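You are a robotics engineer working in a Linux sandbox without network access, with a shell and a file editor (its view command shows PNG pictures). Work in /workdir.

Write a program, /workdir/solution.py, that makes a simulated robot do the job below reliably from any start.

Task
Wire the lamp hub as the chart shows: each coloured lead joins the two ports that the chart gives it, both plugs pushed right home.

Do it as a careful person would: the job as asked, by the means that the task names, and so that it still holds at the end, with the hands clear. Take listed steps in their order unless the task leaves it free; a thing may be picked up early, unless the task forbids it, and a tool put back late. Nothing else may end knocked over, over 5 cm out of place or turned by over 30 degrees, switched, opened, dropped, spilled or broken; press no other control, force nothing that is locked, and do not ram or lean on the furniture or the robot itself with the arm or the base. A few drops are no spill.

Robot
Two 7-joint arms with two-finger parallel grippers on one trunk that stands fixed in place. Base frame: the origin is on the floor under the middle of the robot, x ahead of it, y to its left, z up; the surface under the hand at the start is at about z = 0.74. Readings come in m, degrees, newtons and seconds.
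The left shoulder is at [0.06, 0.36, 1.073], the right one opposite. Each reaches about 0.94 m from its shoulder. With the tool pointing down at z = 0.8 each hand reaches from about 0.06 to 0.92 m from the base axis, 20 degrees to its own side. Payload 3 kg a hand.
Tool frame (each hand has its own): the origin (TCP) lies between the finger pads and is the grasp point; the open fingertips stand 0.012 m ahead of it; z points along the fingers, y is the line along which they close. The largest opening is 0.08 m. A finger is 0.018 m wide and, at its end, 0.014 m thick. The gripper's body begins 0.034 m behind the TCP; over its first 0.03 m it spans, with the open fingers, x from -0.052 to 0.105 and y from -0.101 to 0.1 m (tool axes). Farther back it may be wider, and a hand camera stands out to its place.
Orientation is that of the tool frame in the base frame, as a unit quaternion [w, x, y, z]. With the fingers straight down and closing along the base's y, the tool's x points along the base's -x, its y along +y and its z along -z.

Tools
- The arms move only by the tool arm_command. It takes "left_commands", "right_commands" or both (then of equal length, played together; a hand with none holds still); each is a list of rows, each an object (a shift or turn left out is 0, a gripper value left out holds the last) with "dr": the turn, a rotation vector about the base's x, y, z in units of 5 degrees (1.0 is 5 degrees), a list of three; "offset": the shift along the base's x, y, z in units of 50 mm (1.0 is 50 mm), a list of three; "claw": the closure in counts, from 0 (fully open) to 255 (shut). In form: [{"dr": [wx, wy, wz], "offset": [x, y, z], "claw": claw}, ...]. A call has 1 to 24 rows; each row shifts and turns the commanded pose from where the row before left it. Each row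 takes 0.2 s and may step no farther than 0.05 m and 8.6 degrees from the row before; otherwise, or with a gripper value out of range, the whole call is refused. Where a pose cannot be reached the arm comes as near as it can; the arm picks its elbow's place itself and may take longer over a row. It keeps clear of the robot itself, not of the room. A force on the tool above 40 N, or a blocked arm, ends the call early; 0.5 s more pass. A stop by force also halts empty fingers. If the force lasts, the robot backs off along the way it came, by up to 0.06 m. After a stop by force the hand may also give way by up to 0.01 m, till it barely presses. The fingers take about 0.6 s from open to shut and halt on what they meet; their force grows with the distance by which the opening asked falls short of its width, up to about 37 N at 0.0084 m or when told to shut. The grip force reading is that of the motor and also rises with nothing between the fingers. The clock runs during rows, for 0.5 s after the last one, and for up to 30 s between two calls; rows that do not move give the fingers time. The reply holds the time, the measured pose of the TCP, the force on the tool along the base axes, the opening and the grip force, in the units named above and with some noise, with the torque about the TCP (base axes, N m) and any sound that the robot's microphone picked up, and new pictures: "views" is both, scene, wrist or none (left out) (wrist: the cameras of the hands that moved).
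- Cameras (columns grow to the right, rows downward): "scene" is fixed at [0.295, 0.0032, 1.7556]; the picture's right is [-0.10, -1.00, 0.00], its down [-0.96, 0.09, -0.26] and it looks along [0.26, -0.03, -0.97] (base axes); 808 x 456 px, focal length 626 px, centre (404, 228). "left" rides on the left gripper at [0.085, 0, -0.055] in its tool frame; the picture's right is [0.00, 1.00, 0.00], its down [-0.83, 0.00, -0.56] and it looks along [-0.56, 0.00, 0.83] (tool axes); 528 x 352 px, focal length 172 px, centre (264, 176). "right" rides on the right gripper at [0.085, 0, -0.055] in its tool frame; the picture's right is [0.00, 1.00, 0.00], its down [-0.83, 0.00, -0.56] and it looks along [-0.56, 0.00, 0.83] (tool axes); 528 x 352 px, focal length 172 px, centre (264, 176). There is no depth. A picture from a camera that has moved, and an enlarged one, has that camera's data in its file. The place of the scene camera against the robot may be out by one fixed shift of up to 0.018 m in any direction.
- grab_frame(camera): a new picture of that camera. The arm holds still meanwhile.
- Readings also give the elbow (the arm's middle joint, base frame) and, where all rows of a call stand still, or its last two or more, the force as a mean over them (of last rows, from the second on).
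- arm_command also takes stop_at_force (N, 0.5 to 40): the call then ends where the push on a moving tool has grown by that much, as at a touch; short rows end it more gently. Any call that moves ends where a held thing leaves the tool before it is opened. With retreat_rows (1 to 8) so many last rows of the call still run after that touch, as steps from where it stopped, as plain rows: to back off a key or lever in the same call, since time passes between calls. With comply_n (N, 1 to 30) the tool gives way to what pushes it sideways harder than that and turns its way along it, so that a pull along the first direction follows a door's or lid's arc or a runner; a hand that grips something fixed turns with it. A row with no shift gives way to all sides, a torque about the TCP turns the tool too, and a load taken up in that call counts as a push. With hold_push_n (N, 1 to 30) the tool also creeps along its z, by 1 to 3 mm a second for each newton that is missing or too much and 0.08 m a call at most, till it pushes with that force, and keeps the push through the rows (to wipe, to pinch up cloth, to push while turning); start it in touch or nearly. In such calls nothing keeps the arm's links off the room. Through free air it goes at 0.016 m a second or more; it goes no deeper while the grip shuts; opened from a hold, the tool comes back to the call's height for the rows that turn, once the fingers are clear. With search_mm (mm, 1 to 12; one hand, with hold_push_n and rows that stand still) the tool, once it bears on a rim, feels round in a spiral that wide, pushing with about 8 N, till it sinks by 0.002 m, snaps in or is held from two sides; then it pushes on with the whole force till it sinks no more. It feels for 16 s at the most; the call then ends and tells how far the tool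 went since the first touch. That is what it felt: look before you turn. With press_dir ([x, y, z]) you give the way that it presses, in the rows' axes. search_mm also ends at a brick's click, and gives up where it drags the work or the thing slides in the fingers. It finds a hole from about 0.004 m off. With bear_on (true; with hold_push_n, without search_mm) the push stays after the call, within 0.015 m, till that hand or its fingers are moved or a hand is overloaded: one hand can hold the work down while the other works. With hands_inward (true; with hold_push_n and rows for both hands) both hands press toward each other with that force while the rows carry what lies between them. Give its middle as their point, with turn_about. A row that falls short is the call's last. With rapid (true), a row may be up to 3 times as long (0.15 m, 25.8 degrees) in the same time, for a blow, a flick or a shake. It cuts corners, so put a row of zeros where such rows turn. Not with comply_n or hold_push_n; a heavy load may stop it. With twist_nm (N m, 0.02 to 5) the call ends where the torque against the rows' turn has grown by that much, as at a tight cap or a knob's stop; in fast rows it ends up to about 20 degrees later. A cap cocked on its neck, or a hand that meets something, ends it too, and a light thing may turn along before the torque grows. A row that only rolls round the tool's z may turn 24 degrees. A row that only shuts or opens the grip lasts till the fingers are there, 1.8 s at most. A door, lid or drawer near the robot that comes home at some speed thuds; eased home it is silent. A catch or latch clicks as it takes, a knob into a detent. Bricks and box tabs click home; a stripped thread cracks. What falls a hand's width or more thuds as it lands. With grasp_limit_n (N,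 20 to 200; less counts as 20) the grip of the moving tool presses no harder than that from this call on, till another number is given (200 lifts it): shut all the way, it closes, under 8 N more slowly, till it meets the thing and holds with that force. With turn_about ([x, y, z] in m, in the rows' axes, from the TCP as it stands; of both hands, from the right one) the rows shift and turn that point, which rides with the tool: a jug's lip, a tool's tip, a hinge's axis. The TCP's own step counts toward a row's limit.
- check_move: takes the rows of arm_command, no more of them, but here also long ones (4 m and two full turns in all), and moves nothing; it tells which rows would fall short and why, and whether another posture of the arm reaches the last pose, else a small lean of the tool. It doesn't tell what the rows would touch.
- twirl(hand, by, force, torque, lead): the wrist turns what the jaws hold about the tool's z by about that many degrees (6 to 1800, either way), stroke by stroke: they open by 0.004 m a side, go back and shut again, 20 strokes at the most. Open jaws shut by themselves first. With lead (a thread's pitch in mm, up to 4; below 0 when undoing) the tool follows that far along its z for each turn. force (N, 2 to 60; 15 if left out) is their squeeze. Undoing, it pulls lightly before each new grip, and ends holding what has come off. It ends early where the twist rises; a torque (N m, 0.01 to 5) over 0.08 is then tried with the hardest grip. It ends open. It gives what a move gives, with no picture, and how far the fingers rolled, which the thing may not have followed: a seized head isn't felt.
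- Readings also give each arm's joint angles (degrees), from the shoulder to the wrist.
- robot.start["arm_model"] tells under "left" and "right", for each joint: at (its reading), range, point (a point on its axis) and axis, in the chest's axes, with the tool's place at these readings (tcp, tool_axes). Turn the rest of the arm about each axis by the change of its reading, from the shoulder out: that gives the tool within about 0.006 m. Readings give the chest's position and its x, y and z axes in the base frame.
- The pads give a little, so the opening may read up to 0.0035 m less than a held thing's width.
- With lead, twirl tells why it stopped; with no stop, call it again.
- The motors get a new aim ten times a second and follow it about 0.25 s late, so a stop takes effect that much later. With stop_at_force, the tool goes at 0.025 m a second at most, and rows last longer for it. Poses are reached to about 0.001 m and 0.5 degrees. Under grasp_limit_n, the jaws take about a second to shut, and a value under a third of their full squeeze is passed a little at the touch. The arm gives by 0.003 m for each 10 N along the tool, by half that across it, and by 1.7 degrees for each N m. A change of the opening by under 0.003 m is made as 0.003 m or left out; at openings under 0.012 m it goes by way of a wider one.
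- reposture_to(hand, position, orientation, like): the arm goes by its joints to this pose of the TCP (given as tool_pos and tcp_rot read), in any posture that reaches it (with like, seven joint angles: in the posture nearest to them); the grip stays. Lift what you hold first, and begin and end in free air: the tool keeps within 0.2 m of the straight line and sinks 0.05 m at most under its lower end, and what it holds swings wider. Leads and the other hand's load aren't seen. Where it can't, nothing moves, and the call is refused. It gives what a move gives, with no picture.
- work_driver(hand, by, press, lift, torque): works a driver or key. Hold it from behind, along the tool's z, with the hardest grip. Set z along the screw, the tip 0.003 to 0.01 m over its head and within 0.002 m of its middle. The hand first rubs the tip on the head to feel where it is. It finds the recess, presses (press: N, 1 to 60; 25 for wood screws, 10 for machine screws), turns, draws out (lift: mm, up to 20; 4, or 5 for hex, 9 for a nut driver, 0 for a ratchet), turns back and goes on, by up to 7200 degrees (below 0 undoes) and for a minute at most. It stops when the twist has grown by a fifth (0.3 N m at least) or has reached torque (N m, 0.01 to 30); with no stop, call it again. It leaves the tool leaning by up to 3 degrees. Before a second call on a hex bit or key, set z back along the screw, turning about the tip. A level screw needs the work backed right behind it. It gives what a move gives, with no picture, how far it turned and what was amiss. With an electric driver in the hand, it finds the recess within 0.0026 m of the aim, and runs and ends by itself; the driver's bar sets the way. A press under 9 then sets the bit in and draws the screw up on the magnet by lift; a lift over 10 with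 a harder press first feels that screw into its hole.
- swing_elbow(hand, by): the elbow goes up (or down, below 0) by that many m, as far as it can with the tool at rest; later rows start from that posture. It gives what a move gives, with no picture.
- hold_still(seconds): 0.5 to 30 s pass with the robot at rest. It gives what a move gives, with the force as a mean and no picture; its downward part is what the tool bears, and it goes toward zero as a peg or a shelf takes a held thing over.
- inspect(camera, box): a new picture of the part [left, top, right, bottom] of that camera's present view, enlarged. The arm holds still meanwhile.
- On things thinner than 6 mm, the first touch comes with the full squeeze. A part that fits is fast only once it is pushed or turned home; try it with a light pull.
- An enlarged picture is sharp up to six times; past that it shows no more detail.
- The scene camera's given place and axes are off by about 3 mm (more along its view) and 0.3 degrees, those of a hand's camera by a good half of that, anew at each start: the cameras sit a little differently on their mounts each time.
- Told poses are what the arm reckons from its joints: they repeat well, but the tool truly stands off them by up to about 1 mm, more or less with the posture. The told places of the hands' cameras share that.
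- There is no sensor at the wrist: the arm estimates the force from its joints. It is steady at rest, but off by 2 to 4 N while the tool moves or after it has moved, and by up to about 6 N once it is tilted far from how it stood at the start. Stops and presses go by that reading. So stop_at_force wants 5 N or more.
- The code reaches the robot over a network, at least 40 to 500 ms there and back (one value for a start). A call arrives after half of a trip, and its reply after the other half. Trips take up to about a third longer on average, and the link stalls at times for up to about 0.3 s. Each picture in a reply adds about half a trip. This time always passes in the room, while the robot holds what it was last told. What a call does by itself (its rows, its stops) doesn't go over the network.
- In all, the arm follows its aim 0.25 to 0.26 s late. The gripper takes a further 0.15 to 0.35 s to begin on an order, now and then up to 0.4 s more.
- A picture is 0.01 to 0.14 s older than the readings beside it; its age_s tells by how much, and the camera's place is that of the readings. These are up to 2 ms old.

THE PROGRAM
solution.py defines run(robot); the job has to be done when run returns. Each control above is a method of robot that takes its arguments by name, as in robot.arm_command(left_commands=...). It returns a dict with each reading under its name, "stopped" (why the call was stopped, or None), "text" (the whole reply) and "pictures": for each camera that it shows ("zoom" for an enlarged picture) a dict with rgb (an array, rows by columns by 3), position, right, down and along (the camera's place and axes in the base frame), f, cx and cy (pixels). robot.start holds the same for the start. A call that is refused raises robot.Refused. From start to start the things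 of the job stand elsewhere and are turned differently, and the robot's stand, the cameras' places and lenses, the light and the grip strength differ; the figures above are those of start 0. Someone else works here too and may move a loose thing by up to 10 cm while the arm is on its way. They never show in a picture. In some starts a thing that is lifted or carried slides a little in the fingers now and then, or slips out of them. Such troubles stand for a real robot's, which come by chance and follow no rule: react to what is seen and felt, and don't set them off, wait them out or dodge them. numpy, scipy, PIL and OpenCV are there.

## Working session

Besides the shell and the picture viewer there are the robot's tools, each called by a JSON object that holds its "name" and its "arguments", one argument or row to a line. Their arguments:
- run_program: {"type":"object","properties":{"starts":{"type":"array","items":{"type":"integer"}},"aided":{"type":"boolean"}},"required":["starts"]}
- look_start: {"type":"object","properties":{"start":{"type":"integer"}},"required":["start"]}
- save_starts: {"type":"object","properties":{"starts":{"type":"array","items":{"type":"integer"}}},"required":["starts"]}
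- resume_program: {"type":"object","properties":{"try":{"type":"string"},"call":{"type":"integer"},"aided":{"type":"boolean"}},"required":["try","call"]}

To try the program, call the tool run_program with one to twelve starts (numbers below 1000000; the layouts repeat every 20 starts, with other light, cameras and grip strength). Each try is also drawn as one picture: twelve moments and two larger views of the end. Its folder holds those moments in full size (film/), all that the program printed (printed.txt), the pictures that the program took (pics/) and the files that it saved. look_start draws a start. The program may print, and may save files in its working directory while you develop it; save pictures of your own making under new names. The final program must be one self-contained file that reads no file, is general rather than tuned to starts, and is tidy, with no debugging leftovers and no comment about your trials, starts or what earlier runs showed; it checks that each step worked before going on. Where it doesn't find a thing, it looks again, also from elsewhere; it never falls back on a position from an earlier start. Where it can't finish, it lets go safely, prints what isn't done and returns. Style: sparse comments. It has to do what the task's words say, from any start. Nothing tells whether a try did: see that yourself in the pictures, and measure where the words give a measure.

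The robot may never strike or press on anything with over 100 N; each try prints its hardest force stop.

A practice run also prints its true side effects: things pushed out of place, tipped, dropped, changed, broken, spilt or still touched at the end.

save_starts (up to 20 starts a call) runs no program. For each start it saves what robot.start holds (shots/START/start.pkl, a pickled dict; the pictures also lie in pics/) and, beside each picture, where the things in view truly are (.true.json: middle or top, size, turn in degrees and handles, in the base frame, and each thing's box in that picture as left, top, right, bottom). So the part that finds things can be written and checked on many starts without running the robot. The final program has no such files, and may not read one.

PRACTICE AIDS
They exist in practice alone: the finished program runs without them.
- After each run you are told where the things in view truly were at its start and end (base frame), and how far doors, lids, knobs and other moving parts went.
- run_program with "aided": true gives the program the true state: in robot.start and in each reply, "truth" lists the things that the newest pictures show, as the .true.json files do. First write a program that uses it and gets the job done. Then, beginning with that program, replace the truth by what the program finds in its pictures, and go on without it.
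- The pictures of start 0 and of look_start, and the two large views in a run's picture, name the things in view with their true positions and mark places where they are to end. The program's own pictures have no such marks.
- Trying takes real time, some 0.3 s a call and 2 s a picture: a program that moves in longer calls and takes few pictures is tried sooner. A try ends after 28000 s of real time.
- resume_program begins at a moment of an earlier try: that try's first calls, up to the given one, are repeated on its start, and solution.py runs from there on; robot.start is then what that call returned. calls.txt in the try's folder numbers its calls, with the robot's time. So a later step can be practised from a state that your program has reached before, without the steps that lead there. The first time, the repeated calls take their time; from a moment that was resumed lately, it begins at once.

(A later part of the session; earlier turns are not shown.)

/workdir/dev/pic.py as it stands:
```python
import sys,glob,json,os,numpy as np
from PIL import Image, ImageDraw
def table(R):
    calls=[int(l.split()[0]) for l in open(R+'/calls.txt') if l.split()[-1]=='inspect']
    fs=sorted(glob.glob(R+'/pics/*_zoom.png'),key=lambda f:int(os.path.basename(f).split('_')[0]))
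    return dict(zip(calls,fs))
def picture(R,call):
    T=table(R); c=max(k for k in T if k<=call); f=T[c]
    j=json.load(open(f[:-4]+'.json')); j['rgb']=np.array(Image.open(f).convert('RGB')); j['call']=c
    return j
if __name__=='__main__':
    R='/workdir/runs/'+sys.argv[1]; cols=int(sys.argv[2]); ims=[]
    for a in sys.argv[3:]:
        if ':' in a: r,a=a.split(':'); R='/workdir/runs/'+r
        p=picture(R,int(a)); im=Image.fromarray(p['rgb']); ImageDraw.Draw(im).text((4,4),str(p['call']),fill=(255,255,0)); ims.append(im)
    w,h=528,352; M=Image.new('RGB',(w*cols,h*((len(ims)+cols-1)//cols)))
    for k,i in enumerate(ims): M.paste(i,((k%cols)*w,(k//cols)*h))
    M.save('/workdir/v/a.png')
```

View /workdir/runs/008_start31/film.png

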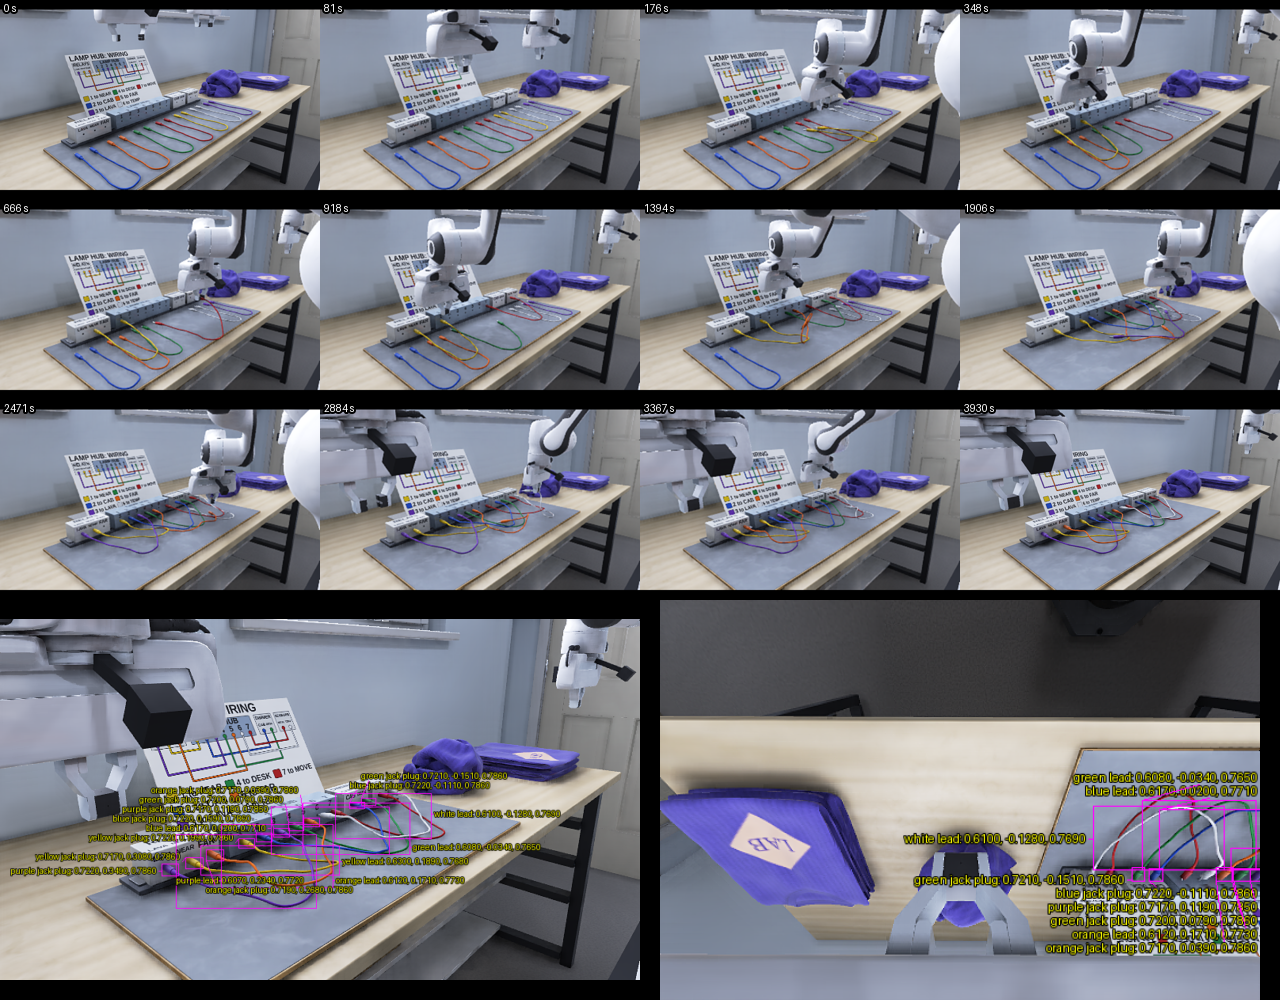

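```bash
cd /workdir && grep -v '   > ' runs/008_start31/log.txt | grep -v 'push gap' | sed -n '150,330p' | cut -c1-175
```

```text
[633 1120] loose orange [((0.7), 245, 55, 8), ((0.67), 11, 25, -4), ((0.64), -33, 25, -18), ((0.56), 244, 45, 8), ((0.55), 243, 67, 24)]
[633 1120] MOVE orange end 0 left port 2 cost 1.0
[640 1131] study orange rough [0.671  0.298  0.7557 8.     0.    ] fit [ 0.6715  0.2959  0.7529 10.0624 -1.2018]
[640 1131] grasp Grasp(position=([0.627 , 0.2877, 0.763 ]), yaw=(5.023960295448489), pitch=0, opening=(0.014069045314717518), firm=False) cost 39.6 cord 4 d 0.054
[643 1136] last look [ 0.7872 -0.3148  0.0297 -0.8905 -0.1528] share 0.86
[646 1143] SETBACK the fingers met something beside the orange plug
[652 1152] loose orange [((0.97), 245, 56, 16), ((0.85), 242, 56, 12), ((0.8), 244, 76, -180), ((0.64), -33, 27, -12), ((0.63), 9, 29, -4)]
[652 1152] MOVE orange end 0 left port 2 cost 1.0
[659 1162] study orange rough [ 0.67    0.298   0.7557 16.      0.    ] fit [ 0.6714  0.2958  0.7531 10.0067 -0.4774]
[659 1162] grasp Grasp(position=([0.6227, 0.2863, 0.7649]), yaw=(15.163160026580044), pitch=15, opening=(0.011500000000000002), firm=False) cost 35.0 cord 4 d 0.054
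[662 1167] last look [ 1.7536  0.7502  0.0358  0.7892 -0.0546] share 0.70
[666 1174] gripped 0.0031 Load(colour='orange', middle=([-0.0442, -0.0047,  0.0242]), axis=([-0.96  , -0.0794,  0.2686]), firm=False)
[676 1209] loose orange [((0.98), 23, 220, 100), ((0.98), -92, 162, -50), ((0.98), -91, 162, -48), ((0.95), 50, 220, 100), ((0.65), -33, 26, -9)]
[676 1209] MOVE orange end 0 left port 2 cost 1.0
[683 1221] study orange rough [  0.507    0.0755   0.7557 100.       0.    ] fit None
[683 1221] SETBACK no orange plug was seen from close by
[687 1228] loose orange [((0.98), -92, 163, -52), ((0.95), -91, 163, -52), ((0.71), 27, 23, 5), ((0.63), -47, 21, -18), ((0.56), 85, 164, 135)]
[687 1228] MOVE orange end 0 right (-78, 128) cost 2.0
[694 1240] study orange rough [  0.564   -0.04     0.7557 -52.       0.    ] fit [  0.5663  -0.0393   0.7536 -48.6555  -1.7793]
[694 1240] grasp Grasp(position=([ 0.5659, -0.037 ,  0.7629]), yaw=(-48.65550025653724), pitch=(0.0), opening=(0.0185), firm=True) cost 2.6 cord 8 d 0.161
[697 1245] last look [ 0.3821 -1.6247 -0.0018 -0.475  -1.727 ] share 1.00
[701 1252] gripped 0.0098 Load(colour='orange', middle=([-0.0017, -0.0003,  0.0096]), axis=([-0.998 , -0.0059,  0.0637]), firm=True)
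[711 1275] loose orange [((0.97), -78, 129, -33), ((0.91), -79, 128, -32), ((0.63), -45, 26, -20), ((0.61), 25, 20, -4), ((0.58), 87, 162, 133)]
[711 1275] MOVE orange end 0 right (-60, 128) cost 2.0
[718 1285] study orange rough [  0.5977  -0.0255   0.7557 -33.       0.    ] fit [  0.5997  -0.0266   0.7535 -31.7386  -0.9357]
[718 1285] grasp Grasp(position=([ 0.598 , -0.0256,  0.7629]), yaw=(-31.738613537123967), pitch=(0.0), opening=(0.021), firm=True) cost 0.0 cord 5 d 0.127
[721 1289] last look [ 0.8362 -1.1693  0.0099 -0.1713 -3.2466] share 1.00
[725 1296] gripped 0.0099 Load(colour='orange', middle=([-0.002 ,  0.0011,  0.0088]), axis=([-0.9971, -0.0038,  0.0754]), firm=True)
[735 1318] loose orange [((0.96), -60, 130, -20), ((0.93), -61, 128, -24), ((0.71), 27, 19, 8), ((0.67), -47, 23, -19), ((0.59), 85, 162, 132)]
[735 1318] MOVE orange end 0 right (40, 128) cost 2.0
[742 1329] study orange rough [  0.5973  -0.0073   0.7557 -20.       0.    ] fit [  0.6001  -0.0079   0.754  -20.4797  -1.5163]
[742 1329] grasp Grasp(position=([ 0.5982, -0.0072,  0.7629]), yaw=(-20.479730905960054), pitch=(0.0), opening=(0.021), firm=True) cost 0.0 cord 4 d 0.127
[745 1333] last look [ 0.5797 -0.729   0.0148 -0.2182 -3.2101] share 1.00
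[749 1341] gripped 0.01 Load(colour='orange', middle=([-0.0021,  0.0013,  0.0082]), axis=([-0.9964, -0.0033,  0.0844]), firm=True)
[759 1366] loose orange [((0.89), 28, 109, 76), ((0.83), 67, 106, -76), ((0.69), 117, 181, 114), ((0.64), -48, 19, -17), ((0.64), 25, 19, 4)]
[759 1366] MOVE orange end 0 right (-78, 128) cost 2.0
[766 1376] study orange rough [ 0.618   0.08    0.7557 76.      0.    ] fit None
[766 1376] SETBACK no orange plug was seen from close by
[770 1384] loose orange [((0.72), 10, 17, 0), ((0.68), 185, 142, 124), ((0.67), 56, 107, -80), ((0.67), -34, 20, -14), ((0.61), 52, 139, -60)]
[770 1384] MOVE orange end 0 left port 2 cost 1.0
[777 1394] study orange rough [0.71   0.063  0.7557 0.     0.    ] fit [ 0.7149  0.0381  0.7831 -2.4176 -0.3066]
[777 1394] grasp Grasp(position=([0.6787, 0.04  , 0.7902]), yaw=(-3.643759302011233), pitch=0, opening=(0.014000000000000002), firm=False) cost 26.0 cord 6 d 0.012
[780 1397] last look [0. 0. 0. 0. 0.] share 0.00
[780 1397] SETBACK the orange plug has moved
[786 1406] loose orange [((0.76), 171, 165, 111), ((0.7), 128, 187, 97), ((0.68), 34, 113, 48), ((0.65), 54, 111, -60), ((0.61), 10, 24, 0)]
[786 1406] MOVE orange end 0 left port 2 cost 1.0
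[793 1416] study orange rough [  0.5614   0.2228   0.7557 111.2      0.    ] fit None
[793 1416] SETBACK no orange plug was seen from close by
[797 1421] loose orange [((0.83), 65, 107, -75), ((0.76), 26, 108, 74), ((0.71), 119, 180, 110), ((0.66), -47, 18, -12), ((0.66), 25, 21, 4)]
[797 1421] MOVE orange end 0 right (-78, 126) cost 2.0
[804 1433] study orange rough [  0.6198   0.1172   0.7557 -75.2      0.    ] fit [  0.6119   0.0969   0.77     9.0137 -51.6717]
[804 1433] grasp Grasp(position=([0.6052, 0.0959, 0.7859]), yaw=(-5.986329530890231), pitch=(0.0), opening=(0.02621112344827112), firm=True) cost 14.4 cord 9 d 0.115
[807 1436] last look [ 1.4512  0.9354  0.0278 12.2301  4.1599] share 0.30
[807 1436] SETBACK the orange plug has moved
[813 1445] loose orange [((0.69), 54, 107, -76), ((0.66), 17, 125, -61), ((0.65), -33, 20, -10), ((0.65), 50, 138, -56), ((0.6), 30, 108, 72)]
[813 1445] MOVE orange end 0 right (-84, 128) cost 2.0
[820 1457] study orange rough [  0.62     0.1065   0.7557 -76.       0.    ] fit [  0.6118   0.0971   0.7704   8.9436 -51.9362]
[820 1457] grasp Grasp(position=([0.6069, 0.0963, 0.7839]), yaw=(-6.0563983687262635), pitch=(0.0), opening=(0.02621112344827112), firm=True) cost 14.1 cord 3 d 0.115
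[823 1461] last look [ 1.9113  0.9892  0.0335 17.9212  7.3374] share 0.40
[823 1461] SETBACK the orange plug has moved
[829 1470] loose orange [((0.73), 129, 187, 96), ((0.69), 33, 113, 48), ((0.67), 51, 111, -64), ((0.64), -33, 26, -8), ((0.57), 11, 29, -4)]
[829 1470] MOVE orange end 0 left port 2 cost 1.0
[836 1480] study orange rough [ 0.539   0.1815  0.7557 96.      0.    ] fit None
[836 1480] SETBACK no orange plug was seen from close by
[840 1486] loose orange [((0.96), 36, 63, -100), ((0.76), 41, 61, -104), ((0.63), -50, 20, -22), ((0.59), 88, 167, 136), ((0.54), 128, 87, -24)]
[840 1486] MOVE orange end 0 right (-78, 128) cost 2.0
[847 1497] study orange rough [   0.664     0.089     0.7557 -100.        0.    ] fit [  0.6656   0.0898   0.7545 -99.9231  -4.3406]
[847 1497] grasp Grasp(position=([0.665 , 0.1656, 0.7648]), yaw=(-29.829930434277372), pitch=15, opening=(0.024986834042820597), firm=False) cost 89.6 cord 9 d 0.061
[850 1502] last look [ 0.6997 -1.5936  0.0641  1.6415 -1.52  ] share 1.00
[854 1509] gripped 0.0029 Load(colour='orange', middle=([-0.0337, -0.0644,  0.0193]), axis=([-0.324 , -0.926 ,  0.1939]), firm=False)
[864 1540] loose blue [((0.96), 299, 64, 1), ((0.96), 347, 64, 1), ((0.54), 301, 87, 170), ((0.53), 348, 85, 170)]
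[864 1540] MOVE blue end 1 left (50, 168) cost 5.2
[871 1550] study blue rough [0.6613 0.352  0.7557 1.     0.    ] fit [ 0.6651  0.3532  0.7532  0.0862 -1.2364]
[871 1550] grasp Grasp(position=([0.6631, 0.3532, 0.763 ]), yaw=(0.0862486287762465), pitch=(0.0), opening=(0.021), firm=True) cost 0.0 cord 4 d 0.060
[874 1554] last look [ 0.4446  0.0444  0.0095  0.0658 -2.1083] share 1.00
[878 1562] gripped 0.0098 Load(colour='blue', middle=([-0.0019, -0.0013,  0.009 ]), axis=([-0.9983,  0.0024,  0.0584]), firm=True)
[888 1593] loose blue [((0.97), 51, 168, -59), ((0.96), 341, 64, 40), ((0.96), 55, 168, -65), ((0.65), 75, 176, 108), ((0.53), 323, 82, -132)]
[888 1593] MOVE blue end 0 left port 4 cost 2.0
[895 1605] study blue rough [ 0.6613  0.3937  0.7557 40.      0.    ] fit [ 0.6642  0.3964  0.7528 39.2356 -0.4088]
[895 1605] grasp Grasp(position=([0.6627, 0.3951, 0.763 ]), yaw=(24.23557951574682), pitch=(0.0), opening=(0.02621112344827112), firm=True) cost 2.8 cord 6 d 0.061
[898 1609] last look [ 1.0169  1.1314 -0.0181 -0.5956 -3.3036] share 1.00
[902 1617] gripped 0.0098 Load(colour='blue', middle=([-0.0023, -0.0004,  0.0106]), axis=([-0.9674,  0.2461,  0.0594]), firm=True)
[907 1636] in hand [-0.3591 -0.6948  0.2685 -0.0468  1.7679] 1.00 1.00 [-4.4539 -0.8361  6.568   0.0272 83.4133] 0.25 0.25
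[909 1641] entered gap 3.4 force [-1.4 -2.8 -1.3] 
[925 1657] seated 4 blue gap -7.02 score 0.80 share 0.96
[929 1664] loose blue [((0.97), 50, 168, -64), ((0.96), 54, 168, -68), ((0.73), 96, 17, -13), ((0.67), 143, 21, 4)]
[929 1664] MOVE blue end 1 right port 10 cost 1.0
[936 1674] study blue rough [  0.5587   0.102    0.7557 -64.       0.    ] fit [  0.5596   0.1033   0.7547 -64.0081  -6.4116]
[936 1674] grasp Grasp(position=([0.5577, 0.1044, 0.7629]), yaw=(-56.00813894198701), pitch=(0.0), opening=(0.021137838322347845), firm=True) cost 2.5 cord 9 d 0.167
[939 1679] last look [ 0.3624 -1.6094 -0.0011  0.4094 -1.5624] share 1.00
[943 1686] gripped 0.01 Load(colour='blue', middle=([-0.0022,  0.002 ,  0.0078]), axis=([-0.9833, -0.129 ,  0.1283]), firm=True)
[948 1707] in hand [-0.5907  0.1559  0.2102 -0.192   2.1984] 1.00 1.00 [-1.837   0.1755  5.3785 -0.0617 40.206 ] 0.92 0.33
[950 1711] entered gap 3.8 force [-4.3 -0.6  1.2] 
[965 1727] seated 10 blue gap -6.57 score 0.97 share 1.00
[969 1733] loose purple [((0.95), -356, 65, 0), ((0.92), -308, 64, -1), ((0.47), -498, 37, 132)]
[969 1733] MOVE purple end 0 right (-178, 160) cost 7.5
[976 1745] study purple rough [ 0.664  -0.255   0.7557 -1.      0.    ] fit [ 0.6675 -0.2562  0.7541 -0.0465 -1.2997]
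[976 1745] grasp Grasp(position=([ 0.6655, -0.2562,  0.7629]), yaw=(-0.04646665183639698), pitch=(0.0), opening=(0.021), firm=True) cost 0.0 cord 4 d 0.060
[979 1750] last look [ 0.2188 -0.2343  0.0099 -0.0198 -2.8587] share 1.00
[983 1758] gripped 0.0097 Load(colour='purple', middle=([-0.0029,  0.0017,  0.0086]), axis=([-0.9978,  0.003 ,  0.0665]), firm=True)
[993 1784] loose purple [((0.97), -176, 160, 21), ((0.95), -354, 65, -7), ((0.77), -178, 160, 29), ((0.54), -667, 31, -36)]
[993 1784] MOVE purple end 1 right (-220, 136) cost 6.1
[1000 1794] study purple rough [ 0.6627 -0.3017  0.7557 -6.6667  0.    ] fit [ 0.6669 -0.3034  0.754  -7.831  -0.2015]
[1000 1794] grasp Grasp(position=([ 0.665 , -0.3031,  0.7629]), yaw=(-7.831036714784915), pitch=(0.0), opening=(0.021), firm=True) cost 0.0 cord 4 d 0.061
[1003 1798] last look [ 0.4469 -0.4549  0.0034 -0.1679 -4.0033] share 1.00
[1007 1806] gripped 0.0098 Load(colour='purple', middle=([-0.0018,  0.0003,  0.0083]), axis=([-0.9973,  0.0004,  0.0733]), firm=True)
[1017 1831] loose purple [((0.97), -218, 134, 20), ((0.94), -176, 159, 36), ((0.77), -177, 159, 40), ((0.53), -654, 27, -104)]
[1017 1831] MOVE purple end 0 left (108, 140) cost 4.1
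[1024 1844] study purple rough [ 0.5688 -0.1235  0.7557 36.      0.    ] fit [ 0.5715 -0.1252  0.7537 34.881  -4.0717]
[1024 1844] grasp Grasp(position=([ 0.5713, -0.124 ,  0.763 ]), yaw=(56.881003954415434), pitch=(0.0), opening=(0.02663635423448624), firm=True) cost 12.3 cord 5 d 0.156
[1027 1850] last look [ 1.0044  2.6699  0.0002  1.3912 -3.8104] share 1.00
[1031 1857] gripped 0.0095 Load(colour='purple', middle=([ 0.0008, -0.0027,  0.0113]), axis=([-0.9281, -0.3475,  0.1338]), firm=True)
[1041 1892] loose purple [((0.97), 109, 140, 42), ((0.97), -208, 128, -48), ((0.94), 107, 142, 44), ((0.9), -187, 153, -52), ((0.52), -70, 283, 136)]
[1041 1892] MOVE purple end 1 left port 5 cost 2.0
[1048 1904] study purple rough [  0.5995  -0.156    0.7557 -48.       0.    ] fit [  0.6021  -0.1598   0.7541 -45.6163  -5.5473]
[1048 1904] grasp Grasp(position=([ 0.5944, -0.152 ,  0.7634]), yaw=(-30.61633693506164), pitch=(0.0), opening=(0.02621112344827112), firm=True) cost 20.6 cord 7 d 0.126
[1051 1908] last look [-0.9455 -0.8168 -0.0166  0.4249 -1.1844] share 1.00
[1055 1916] gripped 0.0098 Load(colour='purple', middle=([-0.0095, -0.0035,  0.0115]), axis=([-0.9599, -0.2505,  0.1258]), firm=True)
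[1060 1936] in hand [ 0.2719 -0.0726  1.41    0.051   0.3083] 0.75 0.83 [-4.1215 -0.1226  2.1248  0.1907  5.7574] 0.75 0.33
[1062 1940] entered gap 4.9 force [ 0.1 -1.1 -0.8] 
[1081 1960] seated 5 purple gap -2.96 score 1.87 share 1.00
[1085 1966] loose purple [((0.97), 112, 140, 44), ((0.95), 110, 141, 46), ((0.84), 94, 17, 12), ((0.71), 49, 26, 4), ((0.56), 49, 48, -176)]
[1085 1966] MOVE purple end 0 left port 0 cost 1.0
[1092 1977] study purple rough [ 0.5862  0.1644  0.7557 44.      0.    ] fit [ 0.5876  0.1623  0.7537 43.777  -4.976 ]
[1092 1977] grasp Grasp(position=([0.5853, 0.1618, 0.763 ]), yaw=(43.77704742295299), pitch=(0.0), opening=(0.0185), firm=True) cost 1.3 cord 6 d 0.139
[1095 1982] last look [ 0.9877  2.2299 -0.0223  0.7109 -1.2962] share 1.00
[1099 1990] gripped 0.01 Load(colour='purple', middle=([-0.0016, -0.0025,  0.0092]), axis=([-0.9942,  0.0173,  0.1062]), firm=True)
[1104 2009] in hand [-0.5364 -0.3831  0.5304 -0.0388  2.0099] 1.00 1.00 [-2.4619 -0.3717  1.7457 -0.169   0.3888] 1.00 1.00
[1106 2013] entered gap 2.0 force [-0.8 -1.2  1.7] 
[1124 2031] seated 0 purple gap -8.34 score 0.73 share 1.00
[1128 2038] loose white [((0.91), -204, 61, 0), ((0.88), -249, 59, 0), ((0.7), -207, 55, -4)]
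[1128 2038] MOVE white end 1 right port 13 cost 2.0
[1135 2048] study white rough [ 0.669  -0.196   0.7557  0.      0.    ] fit [ 0.6681 -0.1944  0.7541  0.0663 -0.5557]
[1135 2048] grasp Grasp(position=([ 0.6691, -0.1944,  0.7629]), yaw=(0.06628813367805719), pitch=(0.0), opening=(0.021), firm=True) cost 2.7 cord 3 d 0.060
[1138 2052] last look [-0.3034 -0.0983  0.0562  0.0889  0.0449] share 0.83
[1142 2060] gripped 0.0098 Load(colour='white', middle=([0.0013, 0.0012, 0.0083]), axis=([-0.9999,  0.0047,  0.0109]), firm=True)
[1147 2073] in hand [ 0.3757  0.1321  0.3825  0.0628 -0.8552] 0.69 0.56 [-1.2326  0.1152  1.58   -0.0165 -2.2826] 0.61 0.56
[1149 2077] entered gap 2.8 force [-3.6  1.7  2.3] 
[1164 2092] seated 13 white gap -6.36 score 0.69 share 0.93
[1164 2092] SETBACK the white plug did not stay in its port
[1168 2098] loose white [((0.76), -205, 74, -184), ((0.75), -203, 62, -10), ((0.72), -207, 55, -13), ((0.68), -322, 31, -12)]
[1168 2098] MOVE white end 0 right port 8 cost 2.0
[1175 2107] study white rough [   0.654    -0.152     0.7557 -184.        0.    ] fit None
[1175 2107] SETBACK no white plug was seen from close by
[1179 2113] loose white [((0.89), -203, 59, -8), ((0.74), -311, 35, -12)]
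[1179 2113] MOVE white end 1 right port 13 cost 2.0
[1186 2123] study white rough [  0.693   -0.258    0.7557 -12.       0.    ] fit None
[1186 2123] SETBACK no white plug was seen from close by
[1190 2129] loose white [((0.87), -203, 61, -7), ((0.68), -205, 71, -180), ((0.52), -315, 31, -12)]
[1190 2129] MOVE white end 1 right port 13 cost 2.0
[1197 2139] study white rough [  0.6968  -0.2623   0.7557 -12.       0.    ] fit None
[1197 2139] SETBACK no white plug was seen from close by
[1201 2146] loose white [((0.73), -207, 54, -12), ((0.63), -206, 74, -180), ((0.52), -203, 66, -12)]
[1201 2146] MOVE white end 0 right port 8 cost 2.0
[1208 2156] study white rough [   0.654    -0.153     0.7557 -180.        0.    ] fit None
[1208 2156] SETBACK no white plug was seen from close by
[1212 2162] loose white [((0.88), -203, 60, -7), ((0.6), -313, 22, -10)]
[1212 2162] MOVE white end 1 right port 13 cost 2.0
[1219 2172] study white rough [  0.7057  -0.2602   0.7557 -10.       0.    ] fit None
[1219 2172] SETBACK no white plug was seen from close by
[1223 2179] loose white [((0.87), -203, 61, -7), ((0.48), -205, 70, -180)]
[1223 2179] SETBACK a white plug was not found
[1227 2184] loose white [((0.72), -207, 55, -10), ((0.47), -203, 64, -10), ((0.38), -321, 28, -7), ((0.32), -206, 77, -180)]
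[1227 2184] SETBACK a white plug was not found
[1231 2188] loose white [((0.94), -203, 59, -8), ((0.4), -311, 22, -4)]
[1231 2188] SETBACK a white plug was not found
[1235 2192] loose white [((0.92), -203, 60, -8), ((0.49), -206, 70, -180), ((0.19), -318, 27, -15)]
[1235 2192] SETBACK a white plug was not found
[1239 2197] loose white [((0.7), -207, 51, -13), ((0.48), -206, 71, -180), ((0.43), -204, 64, -10), ((0.38), -323, 37, -24)]
[1239 2197] SETBACK a white plug was not found
[1243 2201] loose white [((0.93), -203, 59, -8), ((0.32), -314, 25, -14)]
[1243 2201] SETBACK a white plug was not found
[1247 2204] loose white [((0.76), -207, 52, -8), ((0.66), -203, 62, -8), ((0.47), -206, 68, -178), ((0.39), -317, 20, -4)]
[1247 2204] SETBACK a white plug was not found
[1251 2209] loose white [((0.77), -207, 53, -9), ((0.42), -204, 62, -12), ((0.32), -205, 75, 176)]
[1251 2209] SETBACK a white plug was not found
[1254 2216] seated 0 purple gap -8.66 score 0.73 share 0.95
[1256 2219] seated 1 yellow gap -4.45 score 0.75 share 1.00
[1258 2220] seated 2 orange gap 0.50 score 0.17 share 0.00
[1260 2222] seated 3 yellow gap -8.24 score 0.87 share 1.00
[1262 2224] seated 4 blue gap -8.34 score 0.77 share 1.00
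```

```bash
cd /workdir && python dev/t4.py 008_start0 008_start31 2>&1 | cut -c1-260 | head -50; grep -c . runs/008_start0/log.txt; grep SETBACK runs/008_start0/log.txt | head -30
```

```text
219 l 1 gap 2.55 hub [1.0, 0.8, 0.7]  7.0/4 7.0/7 6.9/10 6.8/12 6.4/15 5.9/19 5.6/21 4.8/23 4.4/23 2.8/23 1.6/23 0.3/23 -0.7/24 -0.8/26
235 l 1 gap -1.67 hub [1.7, 1.5]  2.7/3 2.7/9 2.6/12 2.5/15 1.2/16 -0.1/16 -1.4/17S
388 l 3 gap -1.31 hub [1.7]  4.8/6 4.7/9 4.1/11 3.7/12 3.3/14 3.1/15 2.4/18 1.3/18 0.5/19 -0.9/18S
484 l 9 gap -2.17 hub [2.5]  3.8/6 3.0/8 2.3/10 2.1/11 1.8/13 1.1/15 0.5/17 0.3/18 -2.2/15S
547 r 12 gap -1.00 hub [2.6]  6.1/5 6.0/9 6.0/12 5.7/14 4.9/18 4.4/20 4.1/22 3.5/24 2.8/25 1.7/26 0.0/24 -0.2/25 -2.5/22 -4.0/20
775 r 11 gap -2.14 hub [2.6]  3.1/8 2.6/10 2.4/11 1.9/13 1.3/16 1.0/17 -0.6/16 -2.4/15S
830 r 6 gap -3.44 hub [3.7, 3.4]  2.9/5 2.1/6 1.7/8 0.9/11 0.3/13 0.0/15 -1.2/15 -2.3/14 -3.6/14S
893 l 7 gap -0.10 hub [4.4]  5.5/4 5.4/7 5.2/9 3.4/7 2.8/8 2.1/10 1.9/12 1.3/14 0.9/17 0.7/20 0.5/23 -0.1/24 -0.5/26 -0.8/26
1107 l 2 gap -5.13 hub []  3.2/6 2.8/10 2.3/13 2.2/14 1.7/16 1.2/19 0.4/21 0.0/22 -0.5/24 -2.9/20 -5.3/18S
1295 l 4 gap -5.04 hub [5.3]  4.2/7 2.0/6 1.7/6 1.0/8 0.1/11 -0.2/13 -0.9/14 -2.6/14 -3.4/14 -4.5/14S
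1359 r 10 gap -1.25 hub []  4.2/5 3.6/6 1.8/7 1.7/7 1.3/10 0.9/13 0.6/16 -0.1/18 -0.5/21 -0.7/22 -1.2/24 -2.5/24 -3.4/24 -4.7/24
1586 l 5 gap -3.27 hub []  3.7/8 3.7/11 3.5/14 2.9/15 2.1/17 1.8/18 1.4/22 0.6/22 0.5/25 0.2/27 0.1/29 -1.2/29 -2.4/30 -3.3/30
1975 r 13 gap -6.52 hub []  2.5/5 1.5/5 0.2/6 -0.2/7 -0.2/10 -0.8/14 -1.9/15 -2.3/16 -3.0/20 -3.4/21 -5.5/19 -7.2/18S
4663 r 8 gap -6.99 hub []  2.0/8 0.7/8 -0.7/9 -1.5/10 -1.9/11 -2.8/13 -3.3/14 -5.3/13 -5.8/13S
280 l 1 gap -0.06 hub [3.6, 3.2]  4.0/6 2.8/7 2.6/12 2.3/16 2.4/15 1.7/17 1.2/19 -0.2/18 -1.4/18 -1.5/18 -3.7/19 -4.4/22 -4.5/25
350 l 3 gap -3.37 hub [2.9]  2.9/3 2.3/5 1.9/8 1.5/12 0.8/14 0.6/15 -0.2/18 -1.9/16 -2.5/18 -3.7/17S
748 r 9 gap 0.52 hub [3.1, -0.2]  6.0/-0 6.0/4 4.9/6 3.9/6 3.4/8 2.8/11 2.5/14 2.4/15 1.3/17 0.8/21 0.7/22 -0.3/23 -1.6/24 -3.0/23
812 r 12 gap -2.21 hub [2.5]  3.7/9 3.4/10 2.6/14 2.2/16 1.5/18 1.2/19 0.0/19 -0.9/18 -2.4/19S
971 l 6 gap -2.64 hub [4.5, 4.2]  6.3/1 5.3/1 4.9/3 4.8/4 2.9/2 1.6/2 1.3/4 0.8/6 -0.3/10 -0.7/12 -0.8/13 -1.2/16 -2.1/16 -3.1/18
1043 r 11 gap -3.27 hub [4.7]  4.3/3 4.3/5 2.9/4 1.9/8 1.6/10 1.2/12 0.9/14 0.4/16 -0.1/19 -0.5/21 -1.4/23 -2.6/23 -4.8/20 -5.5/20
1112 l 7 gap -1.73 hub [5.9]  4.1/4 3.9/5 2.4/5 1.6/6 0.8/9 0.4/12 0.3/13 -0.2/17 -0.5/21 -0.6/22 -1.6/22 -2.8/22 -3.8/22 -4.7/21
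1657 l 4 gap -7.02 hub [6.7]  2.3/1 0.9/1 -0.4/2 -1.0/2 -1.6/3 -2.2/5 -2.7/7 -3.6/11 -4.1/11 -5.5/11 -6.8/11S
1727 r 10 gap -6.57 hub []  2.2/5 0.7/5 0.2/7 -0.3/9 -0.4/10 -1.2/14 -1.6/16 -2.3/18 -4.6/14 -5.7/13S
1960 l 5 gap -2.96 hub []  4.6/4 4.4/6 2.4/3 2.1/4 1.1/6 -0.5/4 -1.9/4 -2.3/7 -2.6/9 -3.1/11 -3.4/13 -3.5/16 -4.1/19 -5.2/21
2031 l 0 gap -8.34 hub []  1.9/1 1.0/2 -0.2/3 -1.4/3 -2.2/4 -3.0/5 -3.9/7 -4.4/8 -5.3/9 -6.1/11 -6.8/12 -7.6/14 -8.5/14S
2092 r 13 gap -6.36 hub []  2.7/4 1.4/4 0.3/4 -0.8/5 -1.5/7 -2.1/8 -2.9/10 -3.4/12 -5.0/14 -6.1/12S
3316 l 2 gap -5.83 hub []  1.9/-0 0.7/3 0.3/5 -0.2/6 -1.7/6 -2.3/7 -3.3/9 -4.2/11 -4.4/12 -5.3/15 -5.5/17 -5.8/20 -6.1/22 -6.7/23
3708 r 8 gap -0.29 hub []  1.5/0 -0.0/1 -1.2/1 -2.3/0 -3.0/0 -4.3/-0 -4.8/-0 -5.7/5 -5.8/10 -6.1/13 -6.1/14 -6.6/18 -6.7/19 -7.3/22
3177
[166 253] SETBACK the yellow plug has moved
[182 277] SETBACK the yellow plug has moved
[198 300] SETBACK the yellow plug has moved
[217 328] SETBACK the fingers met something beside the yellow plug
[408 613] SETBACK the fingers met something beside the green plug
[427 641] SETBACK the fingers met something beside the green plug
[446 667] SETBACK the fingers met something beside the green plug
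[605 908] SETBACK no orange plug was seen from close by
[622 935] SETBACK the fingers met something beside the orange plug
[641 962] SETBACK the fingers met something beside the orange plug
[658 987] SETBACK the right hand was stopped: stopped in row 2 (right hand): the force on the tool changed by as much as was asked; the commanded pose now lies on the row's line, as far along as the tool got
[966 1518] SETBACK no purple plug was seen from close by
[1032 1608] SETBACK the fingers met something beside the purple plug
[1048 1628] SETBACK the purple plug has moved
[1061 1646] SETBACK no purple plug was seen from close by
[1248 1975] SETBACK the white plug did not stay in its port
[1259 1990] SETBACK no white plug was seen from close by
[1270 2004] SETBACK no white plug was seen from close by
[1274 2009] SETBACK a white plug was not found
[1285 2022] SETBACK no white plug was seen from close by
[1289 2028] SETBACK a white plug was not found
[1293 2032] SETBACK a white plug was not found
[1297 2035] SETBACK a white plug was not found
[1338 2098] SETBACK the fingers met something beside the white plug
[1344 2106] SETBACK a white plug was not found
[1355 2118] SETBACK no white plug was seen from close by
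[1359 2123] SETBACK a white plug was not found
[1363 2127] SETBACK a white plug was not found
[1405 2175] SETBACK no yellow plug was seen from close by
[1416 2188] SETBACK no yellow plug was seen from close by
```

```bash
cd /workdir && grep -v 'push gap' runs/008_start0/log.txt | awk -F'[][ ]' '$2>=150 && $2<=222 || $2>=392 && $2<=470' | grep -v "joints allow" | cut -c1-230 | head -70; python dev/pic.py 008_start0 3 166 214 405 424 443 619 638 1029 1335
```

```text
[152 235] seated 1 yellow gap -1.67 score 1.90 share 1.00
[156 240] loose yellow [((0.97), 9, 139, -37), ((0.96), 9, 139, -38), ((0.86), 261, 19, 10), ((0.63), 151, 250, -108), ((0.59), 241, 101, -167)]
[156 240] MOVE yellow end 1 left port 3 cost 1.0
[163 249] study yellow rough [  0.49    -0.0527   0.7557 -37.       0.    ] fit [  0.4913  -0.0534   0.7563 -37.1643  -1.4092]
[163 249] grasp Grasp(position=([ 0.4507, -0.0199,  0.763 ]), yaw=(-49.837026815184544), pitch=0, opening=(0.016569045314717517), firm=False) cost 29.9 cord 5 d 0.138
[166 253] last look [-0.9514 -0.5409 -0.0071 -0.0698  0.0168] share 0.25
[166 253] SETBACK the yellow plug has moved
[172 262] loose yellow [((0.98), 8, 139, -37), ((0.96), 10, 140, -38), ((0.68), 84, 222, 138), ((0.64), 198, 214, -148), ((0.63), 75, 218, 140)]
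[172 262] MOVE yellow end 1 right port 3 cost 1.0
[179 273] study yellow rough [  0.4902  -0.0534   0.7557 -36.8      0.    ] fit [  0.49    -0.054    0.757  -36.9691  -3.2852]
[179 273] grasp Grasp(position=([ 0.4503, -0.0213,  0.7629]), yaw=(-42.89745424928702), pitch=0, opening=(0.014000000000000002), firm=False) cost 29.4 cord 5 d 0.139
[182 277] last look [-1.7795  1.1695 -0.0112  1.5608  0.0642] share 0.33
[182 277] SETBACK the yellow plug has moved
[188 286] loose yellow [((0.97), 8, 139, -37), ((0.96), 10, 139, -38), ((0.92), 254, 16, 7), ((0.63), 166, 245, -126), ((0.61), 151, 250, -108)]
[188 286] MOVE yellow end 1 left port 3 cost 1.0
[195 294] study yellow rough [  0.4902  -0.0537   0.7557 -37.       0.    ] fit [  0.4912  -0.0535   0.7565 -37.2185  -1.2553]
[195 294] grasp Grasp(position=([ 0.4501, -0.0199,  0.763 ]), yaw=(-41.24547886424074), pitch=0, opening=(0.014000000000000002), firm=False) cost 29.3 cord 5 d 0.138
[198 300] last look [ 6.5635 -2.7161 -0.0202  8.1117  0.0724] share 0.00
[198 300] SETBACK the yellow plug has moved
[204 307] loose yellow [((0.97), 10, 139, -40), ((0.97), 9, 139, -37), ((0.83), 262, 17, 8), ((0.66), 171, 244, 70), ((0.59), 151, 250, -107)]
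[204 307] MOVE yellow end 1 right port 3 cost 1.0
[211 318] study yellow rough [  0.49    -0.052    0.7557 -40.       0.    ] fit [  0.4897  -0.0539   0.7574 -36.9522  -3.0907]
[211 318] grasp Grasp(position=([ 0.4492, -0.0205,  0.7629]), yaw=(-43.064952072790334), pitch=0, opening=(0.014000000000000002), firm=False) cost 29.2 cord 5 d 0.139
[214 322] last look [-0.4514 -0.6236 -0.0113 -1.3182  0.0739] share 0.58
[217 328] SETBACK the fingers met something beside the yellow plug
[395 596] loose green [((0.97), -11, 122, -12), ((0.96), 122, 39, -2), ((0.96), 122, 39, -2), ((0.95), -11, 122, -11), ((0.73), 92, 276, 100)]
[395 596] MOVE green end 0 left port 6 cost 2.0
[402 604] study green rough [ 0.5882  0.0618  0.7557 -2.4     0.    ] fit [ 0.5884  0.0618  0.7564 -2.9146 -0.6982]
[402 604] grasp Grasp(position=([0.5812, 0.0609, 0.7649]), yaw=(-2.9146411016897105), pitch=(15.0), opening=(0.0185), firm=True) cost 4.8 cord 3 d 0.039
[405 608] last look [ 0.4762  0.236   0.0616  0.1503 -2.2227] share 0.93
[408 613] SETBACK the fingers met something beside the green plug
[414 621] loose green [((0.98), -11, 122, -12), ((0.98), -10, 121, -13), ((0.97), 123, 39, 0), ((0.96), 123, 38, -4), ((0.58), 134, 206, 166)]
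[414 621] MOVE green end 0 right port 6 cost 2.0
[421 632] study green rough [0.5885 0.063  0.7557 0.     0.    ] fit [ 0.5872  0.0614  0.7564 -3.0789 -0.0838]
[421 632] grasp Grasp(position=([0.5738, 0.0622, 0.7648]), yaw=(-3.0788693268897873), pitch=(15.0), opening=(0.021), firm=True) cost 9.0 cord 3 d 0.040
[424 635] last look [ 0.9423 -0.0315  0.049   0.0338 -3.7672] share 0.96
[427 641] SETBACK the fingers met something beside the green plug
[433 651] loose green [((0.97), -11, 121, -12), ((0.97), -12, 121, -13), ((0.97), 123, 39, 0), ((0.97), 122, 39, -2), ((0.72), 92, 279, 114)]
[433 651] MOVE green end 0 left port 6 cost 2.0
[440 658] study green rough [0.5882 0.0627 0.7558 0.     0.    ] fit [ 0.5881  0.0621  0.7571 -2.9538 -0.827 ]
[440 658] grasp Grasp(position=([0.5812, 0.0624, 0.7649]), yaw=(-2.953831122410236), pitch=(15.0), opening=(0.021), firm=True) cost 24.4 cord 3 d 0.039
[443 662] last look [-0.1277 -0.1063  0.0042  0.0489 -0.6272] share 0.96
[446 667] SETBACK the fingers met something beside the green plug
[452 675] loose green [((0.97), -11, 121, -12), ((0.97), -11, 121, -10), ((0.96), 123, 38, -2), ((0.94), 122, 38, -3), ((0.68), 89, 277, 112)]
[452 675] MOVE green end 0 right port 6 cost 2.0
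[459 686] study green rough [ 0.5896  0.0624  0.7557 -1.7143  0.    ] fit [ 0.5869  0.0614  0.7574 -3.0035 -1.8254]
[459 686] grasp Grasp(position=([0.5508, 0.0624, 0.7629]), yaw=(-0.020599082999979146), pitch=0, opening=(0.014000000000000002), firm=False) cost 26.0 cord 3 d 0.041
[462 689] last look [-0.4946 -0.3562  0.0029 -0.2226 -0.0594] share 0.93
[466 696] gripped 0.0029 Load(colour='green', middle=([-0.036 , -0.0007,  0.0046]), axis=([-0.9977, -0.0621,  0.0271]), firm=False)
```

View /workdir/v/a.png

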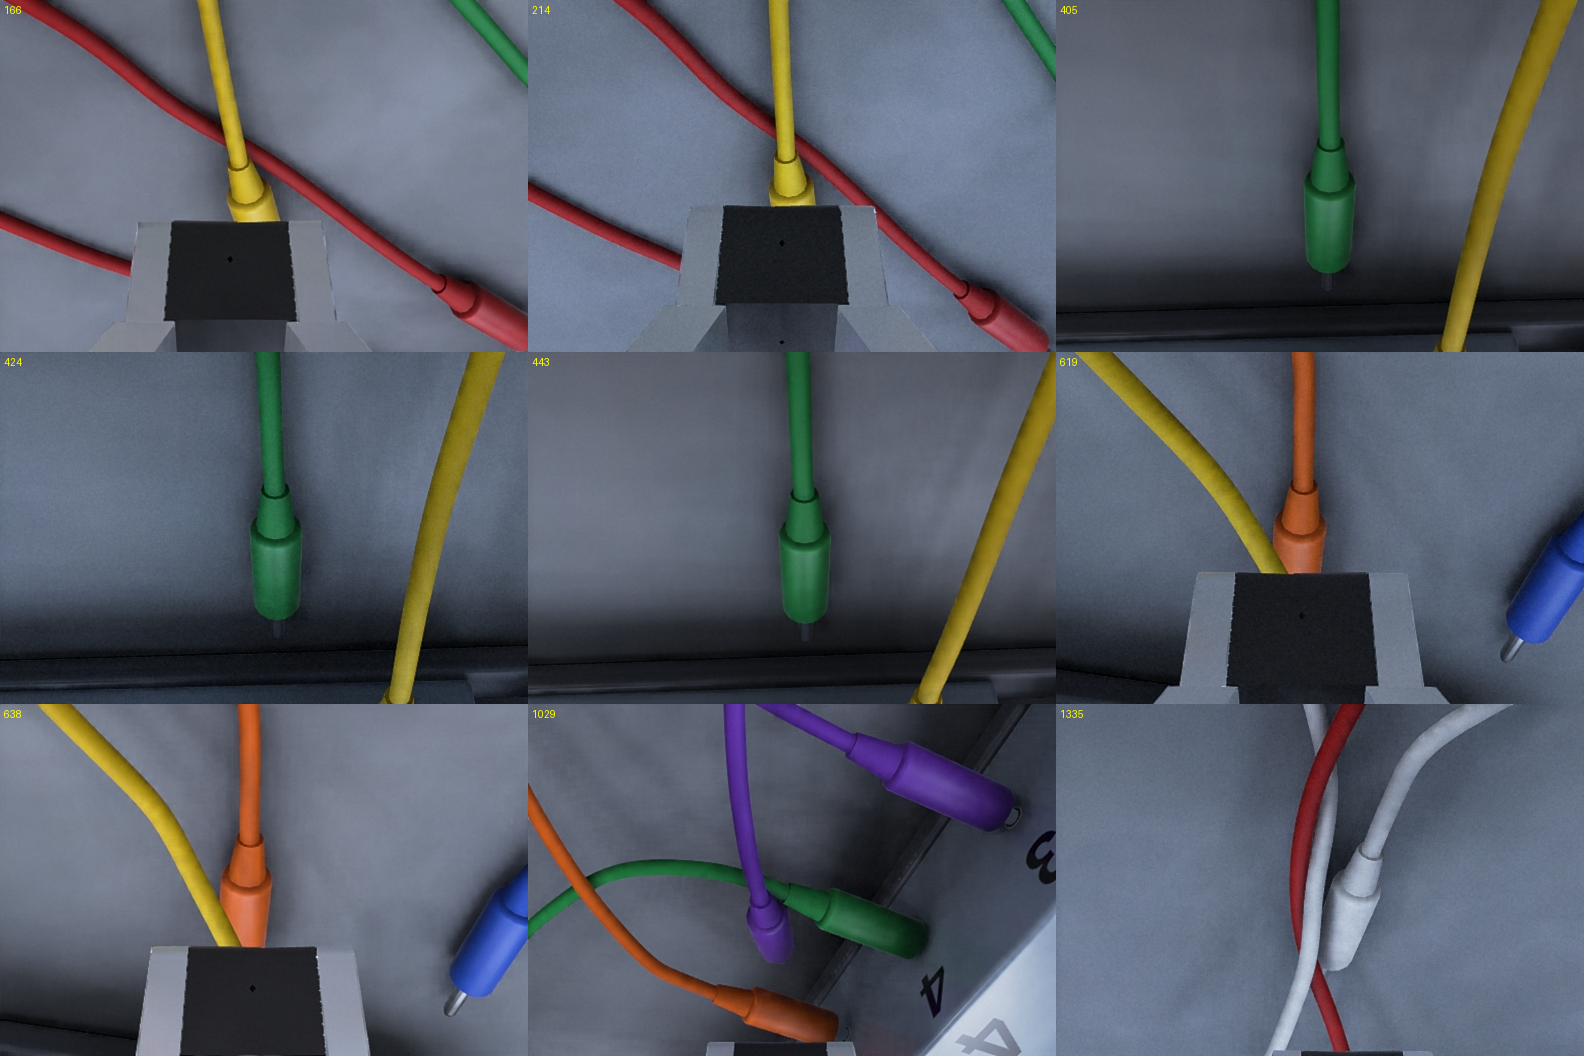

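```bash
cd /workdir && for r in 008_start0 008_start31; do grep -B3 'fingers met' runs/$r/log.txt | grep -E 'STOP|SETB' | cut -c1-175 | head -24; done; grep -A1 -B3 "stopped in row 2" runs/008_start0/log.txt | cut -c1-200 | head -8
```

```text
[217 328]    > right {'stop_at_force': 7} at [ 0.4491 -0.0203  0.7659] F [0.3 1.1 2.7] w 0.0139 STOP ["right joints allow a turn about the tool's z of: [80.0, -340.0]", 'stops
[217 328] SETBACK the fingers met something beside the yellow plug
[408 613]    > left {'stop_at_force': 7} at [0.5814 0.0589 0.7724] F [-0.2 -2.7  0.7] w 0.0175 STOP ["left joints allow a turn about the tool's z of: [290.0, -130.0]", 'stops 
[408 613] SETBACK the fingers met something beside the green plug
[427 641]    > right {'stop_at_force': 7} at [0.5752 0.0615 0.7743] F [-2.3 -1.3  1.8] w 0.0206 STOP ["right joints allow a turn about the tool's z of: [110.0, -290.0]", 'stop
[427 641] SETBACK the fingers met something beside the green plug
[446 667]    > left {'stop_at_force': 7} at [0.5811 0.0604 0.7775] F [-2.1 -0.7  1.4] w 0.0209 STOP ["left joints allow a turn about the tool's z of: [290.0, -130.0]", 'stops 
[446 667] SETBACK the fingers met something beside the green plug
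[622 935]    > right {'stop_at_force': 7} at [0.5252 0.1739 0.766 ] F [-1.4  2.1  0.6] w 0.012 STOP ["right joints allow a turn about the tool's z of: [110.0, -260.0]", 'stops
[622 935] SETBACK the fingers met something beside the orange plug
[641 962]    > left {'stop_at_force': 7} at [0.5315 0.1761 0.7661] F [1.6 1.5 3. ] w 0.012 STOP ["left joints allow a turn about the tool's z of: [290.0, -130.0]", 'stops so f
[641 962] SETBACK the fingers met something beside the orange plug
[1032 1608]    > left {'stop_at_force': 7} at [ 0.5968 -0.0493  0.8027] F [-1.  -0.3  1.7] w 0.024 STOP ["left joints allow a turn about the tool's z of: [210.0, -170.0]", 'st
[1032 1608] SETBACK the fingers met something beside the purple plug
[1338 2098]    > right {'stop_at_force': 7} at [ 0.5262 -0.3369  0.7681] F [0.1 1.8 2.1] w 0.0262 STOP ["right joints allow a turn about the tool's z of: [160.0, -260.0]", 'st
[1338 2098] SETBACK the fingers met something beside the white plug
[2324 3655]    > right {'stop_at_force': 7} at [ 0.5185 -0.3181  0.7677] F [-3.   3.6  0.3] w 0.018 STOP ["right joints allow a turn about the tool's z of: [160.0, -260.0]", '
[2324 3655] SETBACK the fingers met something beside the white plug
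[2371 3712]    > right {'stop_at_force': 7} at [ 0.5143 -0.3178  0.7664] F [-3.   2.5  1.4] w 0.018 STOP ["right joints allow a turn about the tool's z of: [160.0, -260.0]", '
[2371 3712] SETBACK the fingers met something beside the white plug
[3021 4604]    > right {'stop_at_force': 7} at [ 0.5209 -0.319   0.7677] F [-3.9  4.   2.4] w 0.018 STOP ["right joints allow a turn about the tool's z of: [160.0, -260.0]", '
[3021 4604] SETBACK the fingers met something beside the white plug
[109 203]    > left {'stop_at_force': 7} at [0.5921 0.0918 0.7661] F [-1.8  0.7  0.7] w 0.024 STOP ["left joints allow a turn about the tool's z of: [310.0, -90.0]", "stopped 
[109 203] SETBACK the fingers met something beside the yellow plug
[646 1143]    > left {'stop_at_force': 7} at [0.6285 0.2888 0.7663] F [0.2 1.1 0.7] w 0.0139 STOP ["left joints allow a turn about the tool's z of: [260.0, -140.0]", 'stops so
[646 1143] SETBACK the fingers met something beside the orange plug
[2080 3584]    > right {'stop_at_force': 7} at [ 0.6295 -0.219   0.7695] F [0.8 0.2 4.1] w 0.021 STOP ["right joints allow a turn about the tool's z of: [140.0, -260.0]", 'sto
[2080 3584] SETBACK the fingers met something beside the white plug
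[655 982]    > right {} at [0.5662 0.1821 0.8434] F [-1.2  2.8 -1.5] w 0.0  ["right joints allow a turn about the tool's z of: [110.0, -250.0]", 'stops so far: 1, the hardest at 40 N']
[656 984]    > right {'stop_at_force': 10} at [0.5668 0.1823 0.811 ] F [-1.7  2.6 -1. ] w 0.0  ["right joints allow a turn about the tool's z of: [110.0, -250.0]", 'stops so far: 1, the hardest at 40 
[657 984] last look [ 0.1986  0.2307 -0.0091  0.3574 -1.9421] share 0.80
[658 987]    > right {'stop_at_force': 7} at [0.5694 0.1837 0.7872] F [0.1 1.7 1.4] w 0.0 STOP ["right joints allow a turn about the tool's z of: [110.0, -250.0]", 'stops so far: 1, the hardest at 40 
[658 987] SETBACK the right hand was stopped: stopped in row 2 (right hand): the force on the tool changed by as much as was asked; the commanded pose now lies on the row's line, as far along as the t
[659 988]    > right {} at [0.5695 0.1823 0.7865] F [0.1 1.2 0.1] w 0.0197  ["right joints allow a turn about the tool's z of: [110.0, -250.0]", 'stops so far: 1, the hardest at 40 N']
```

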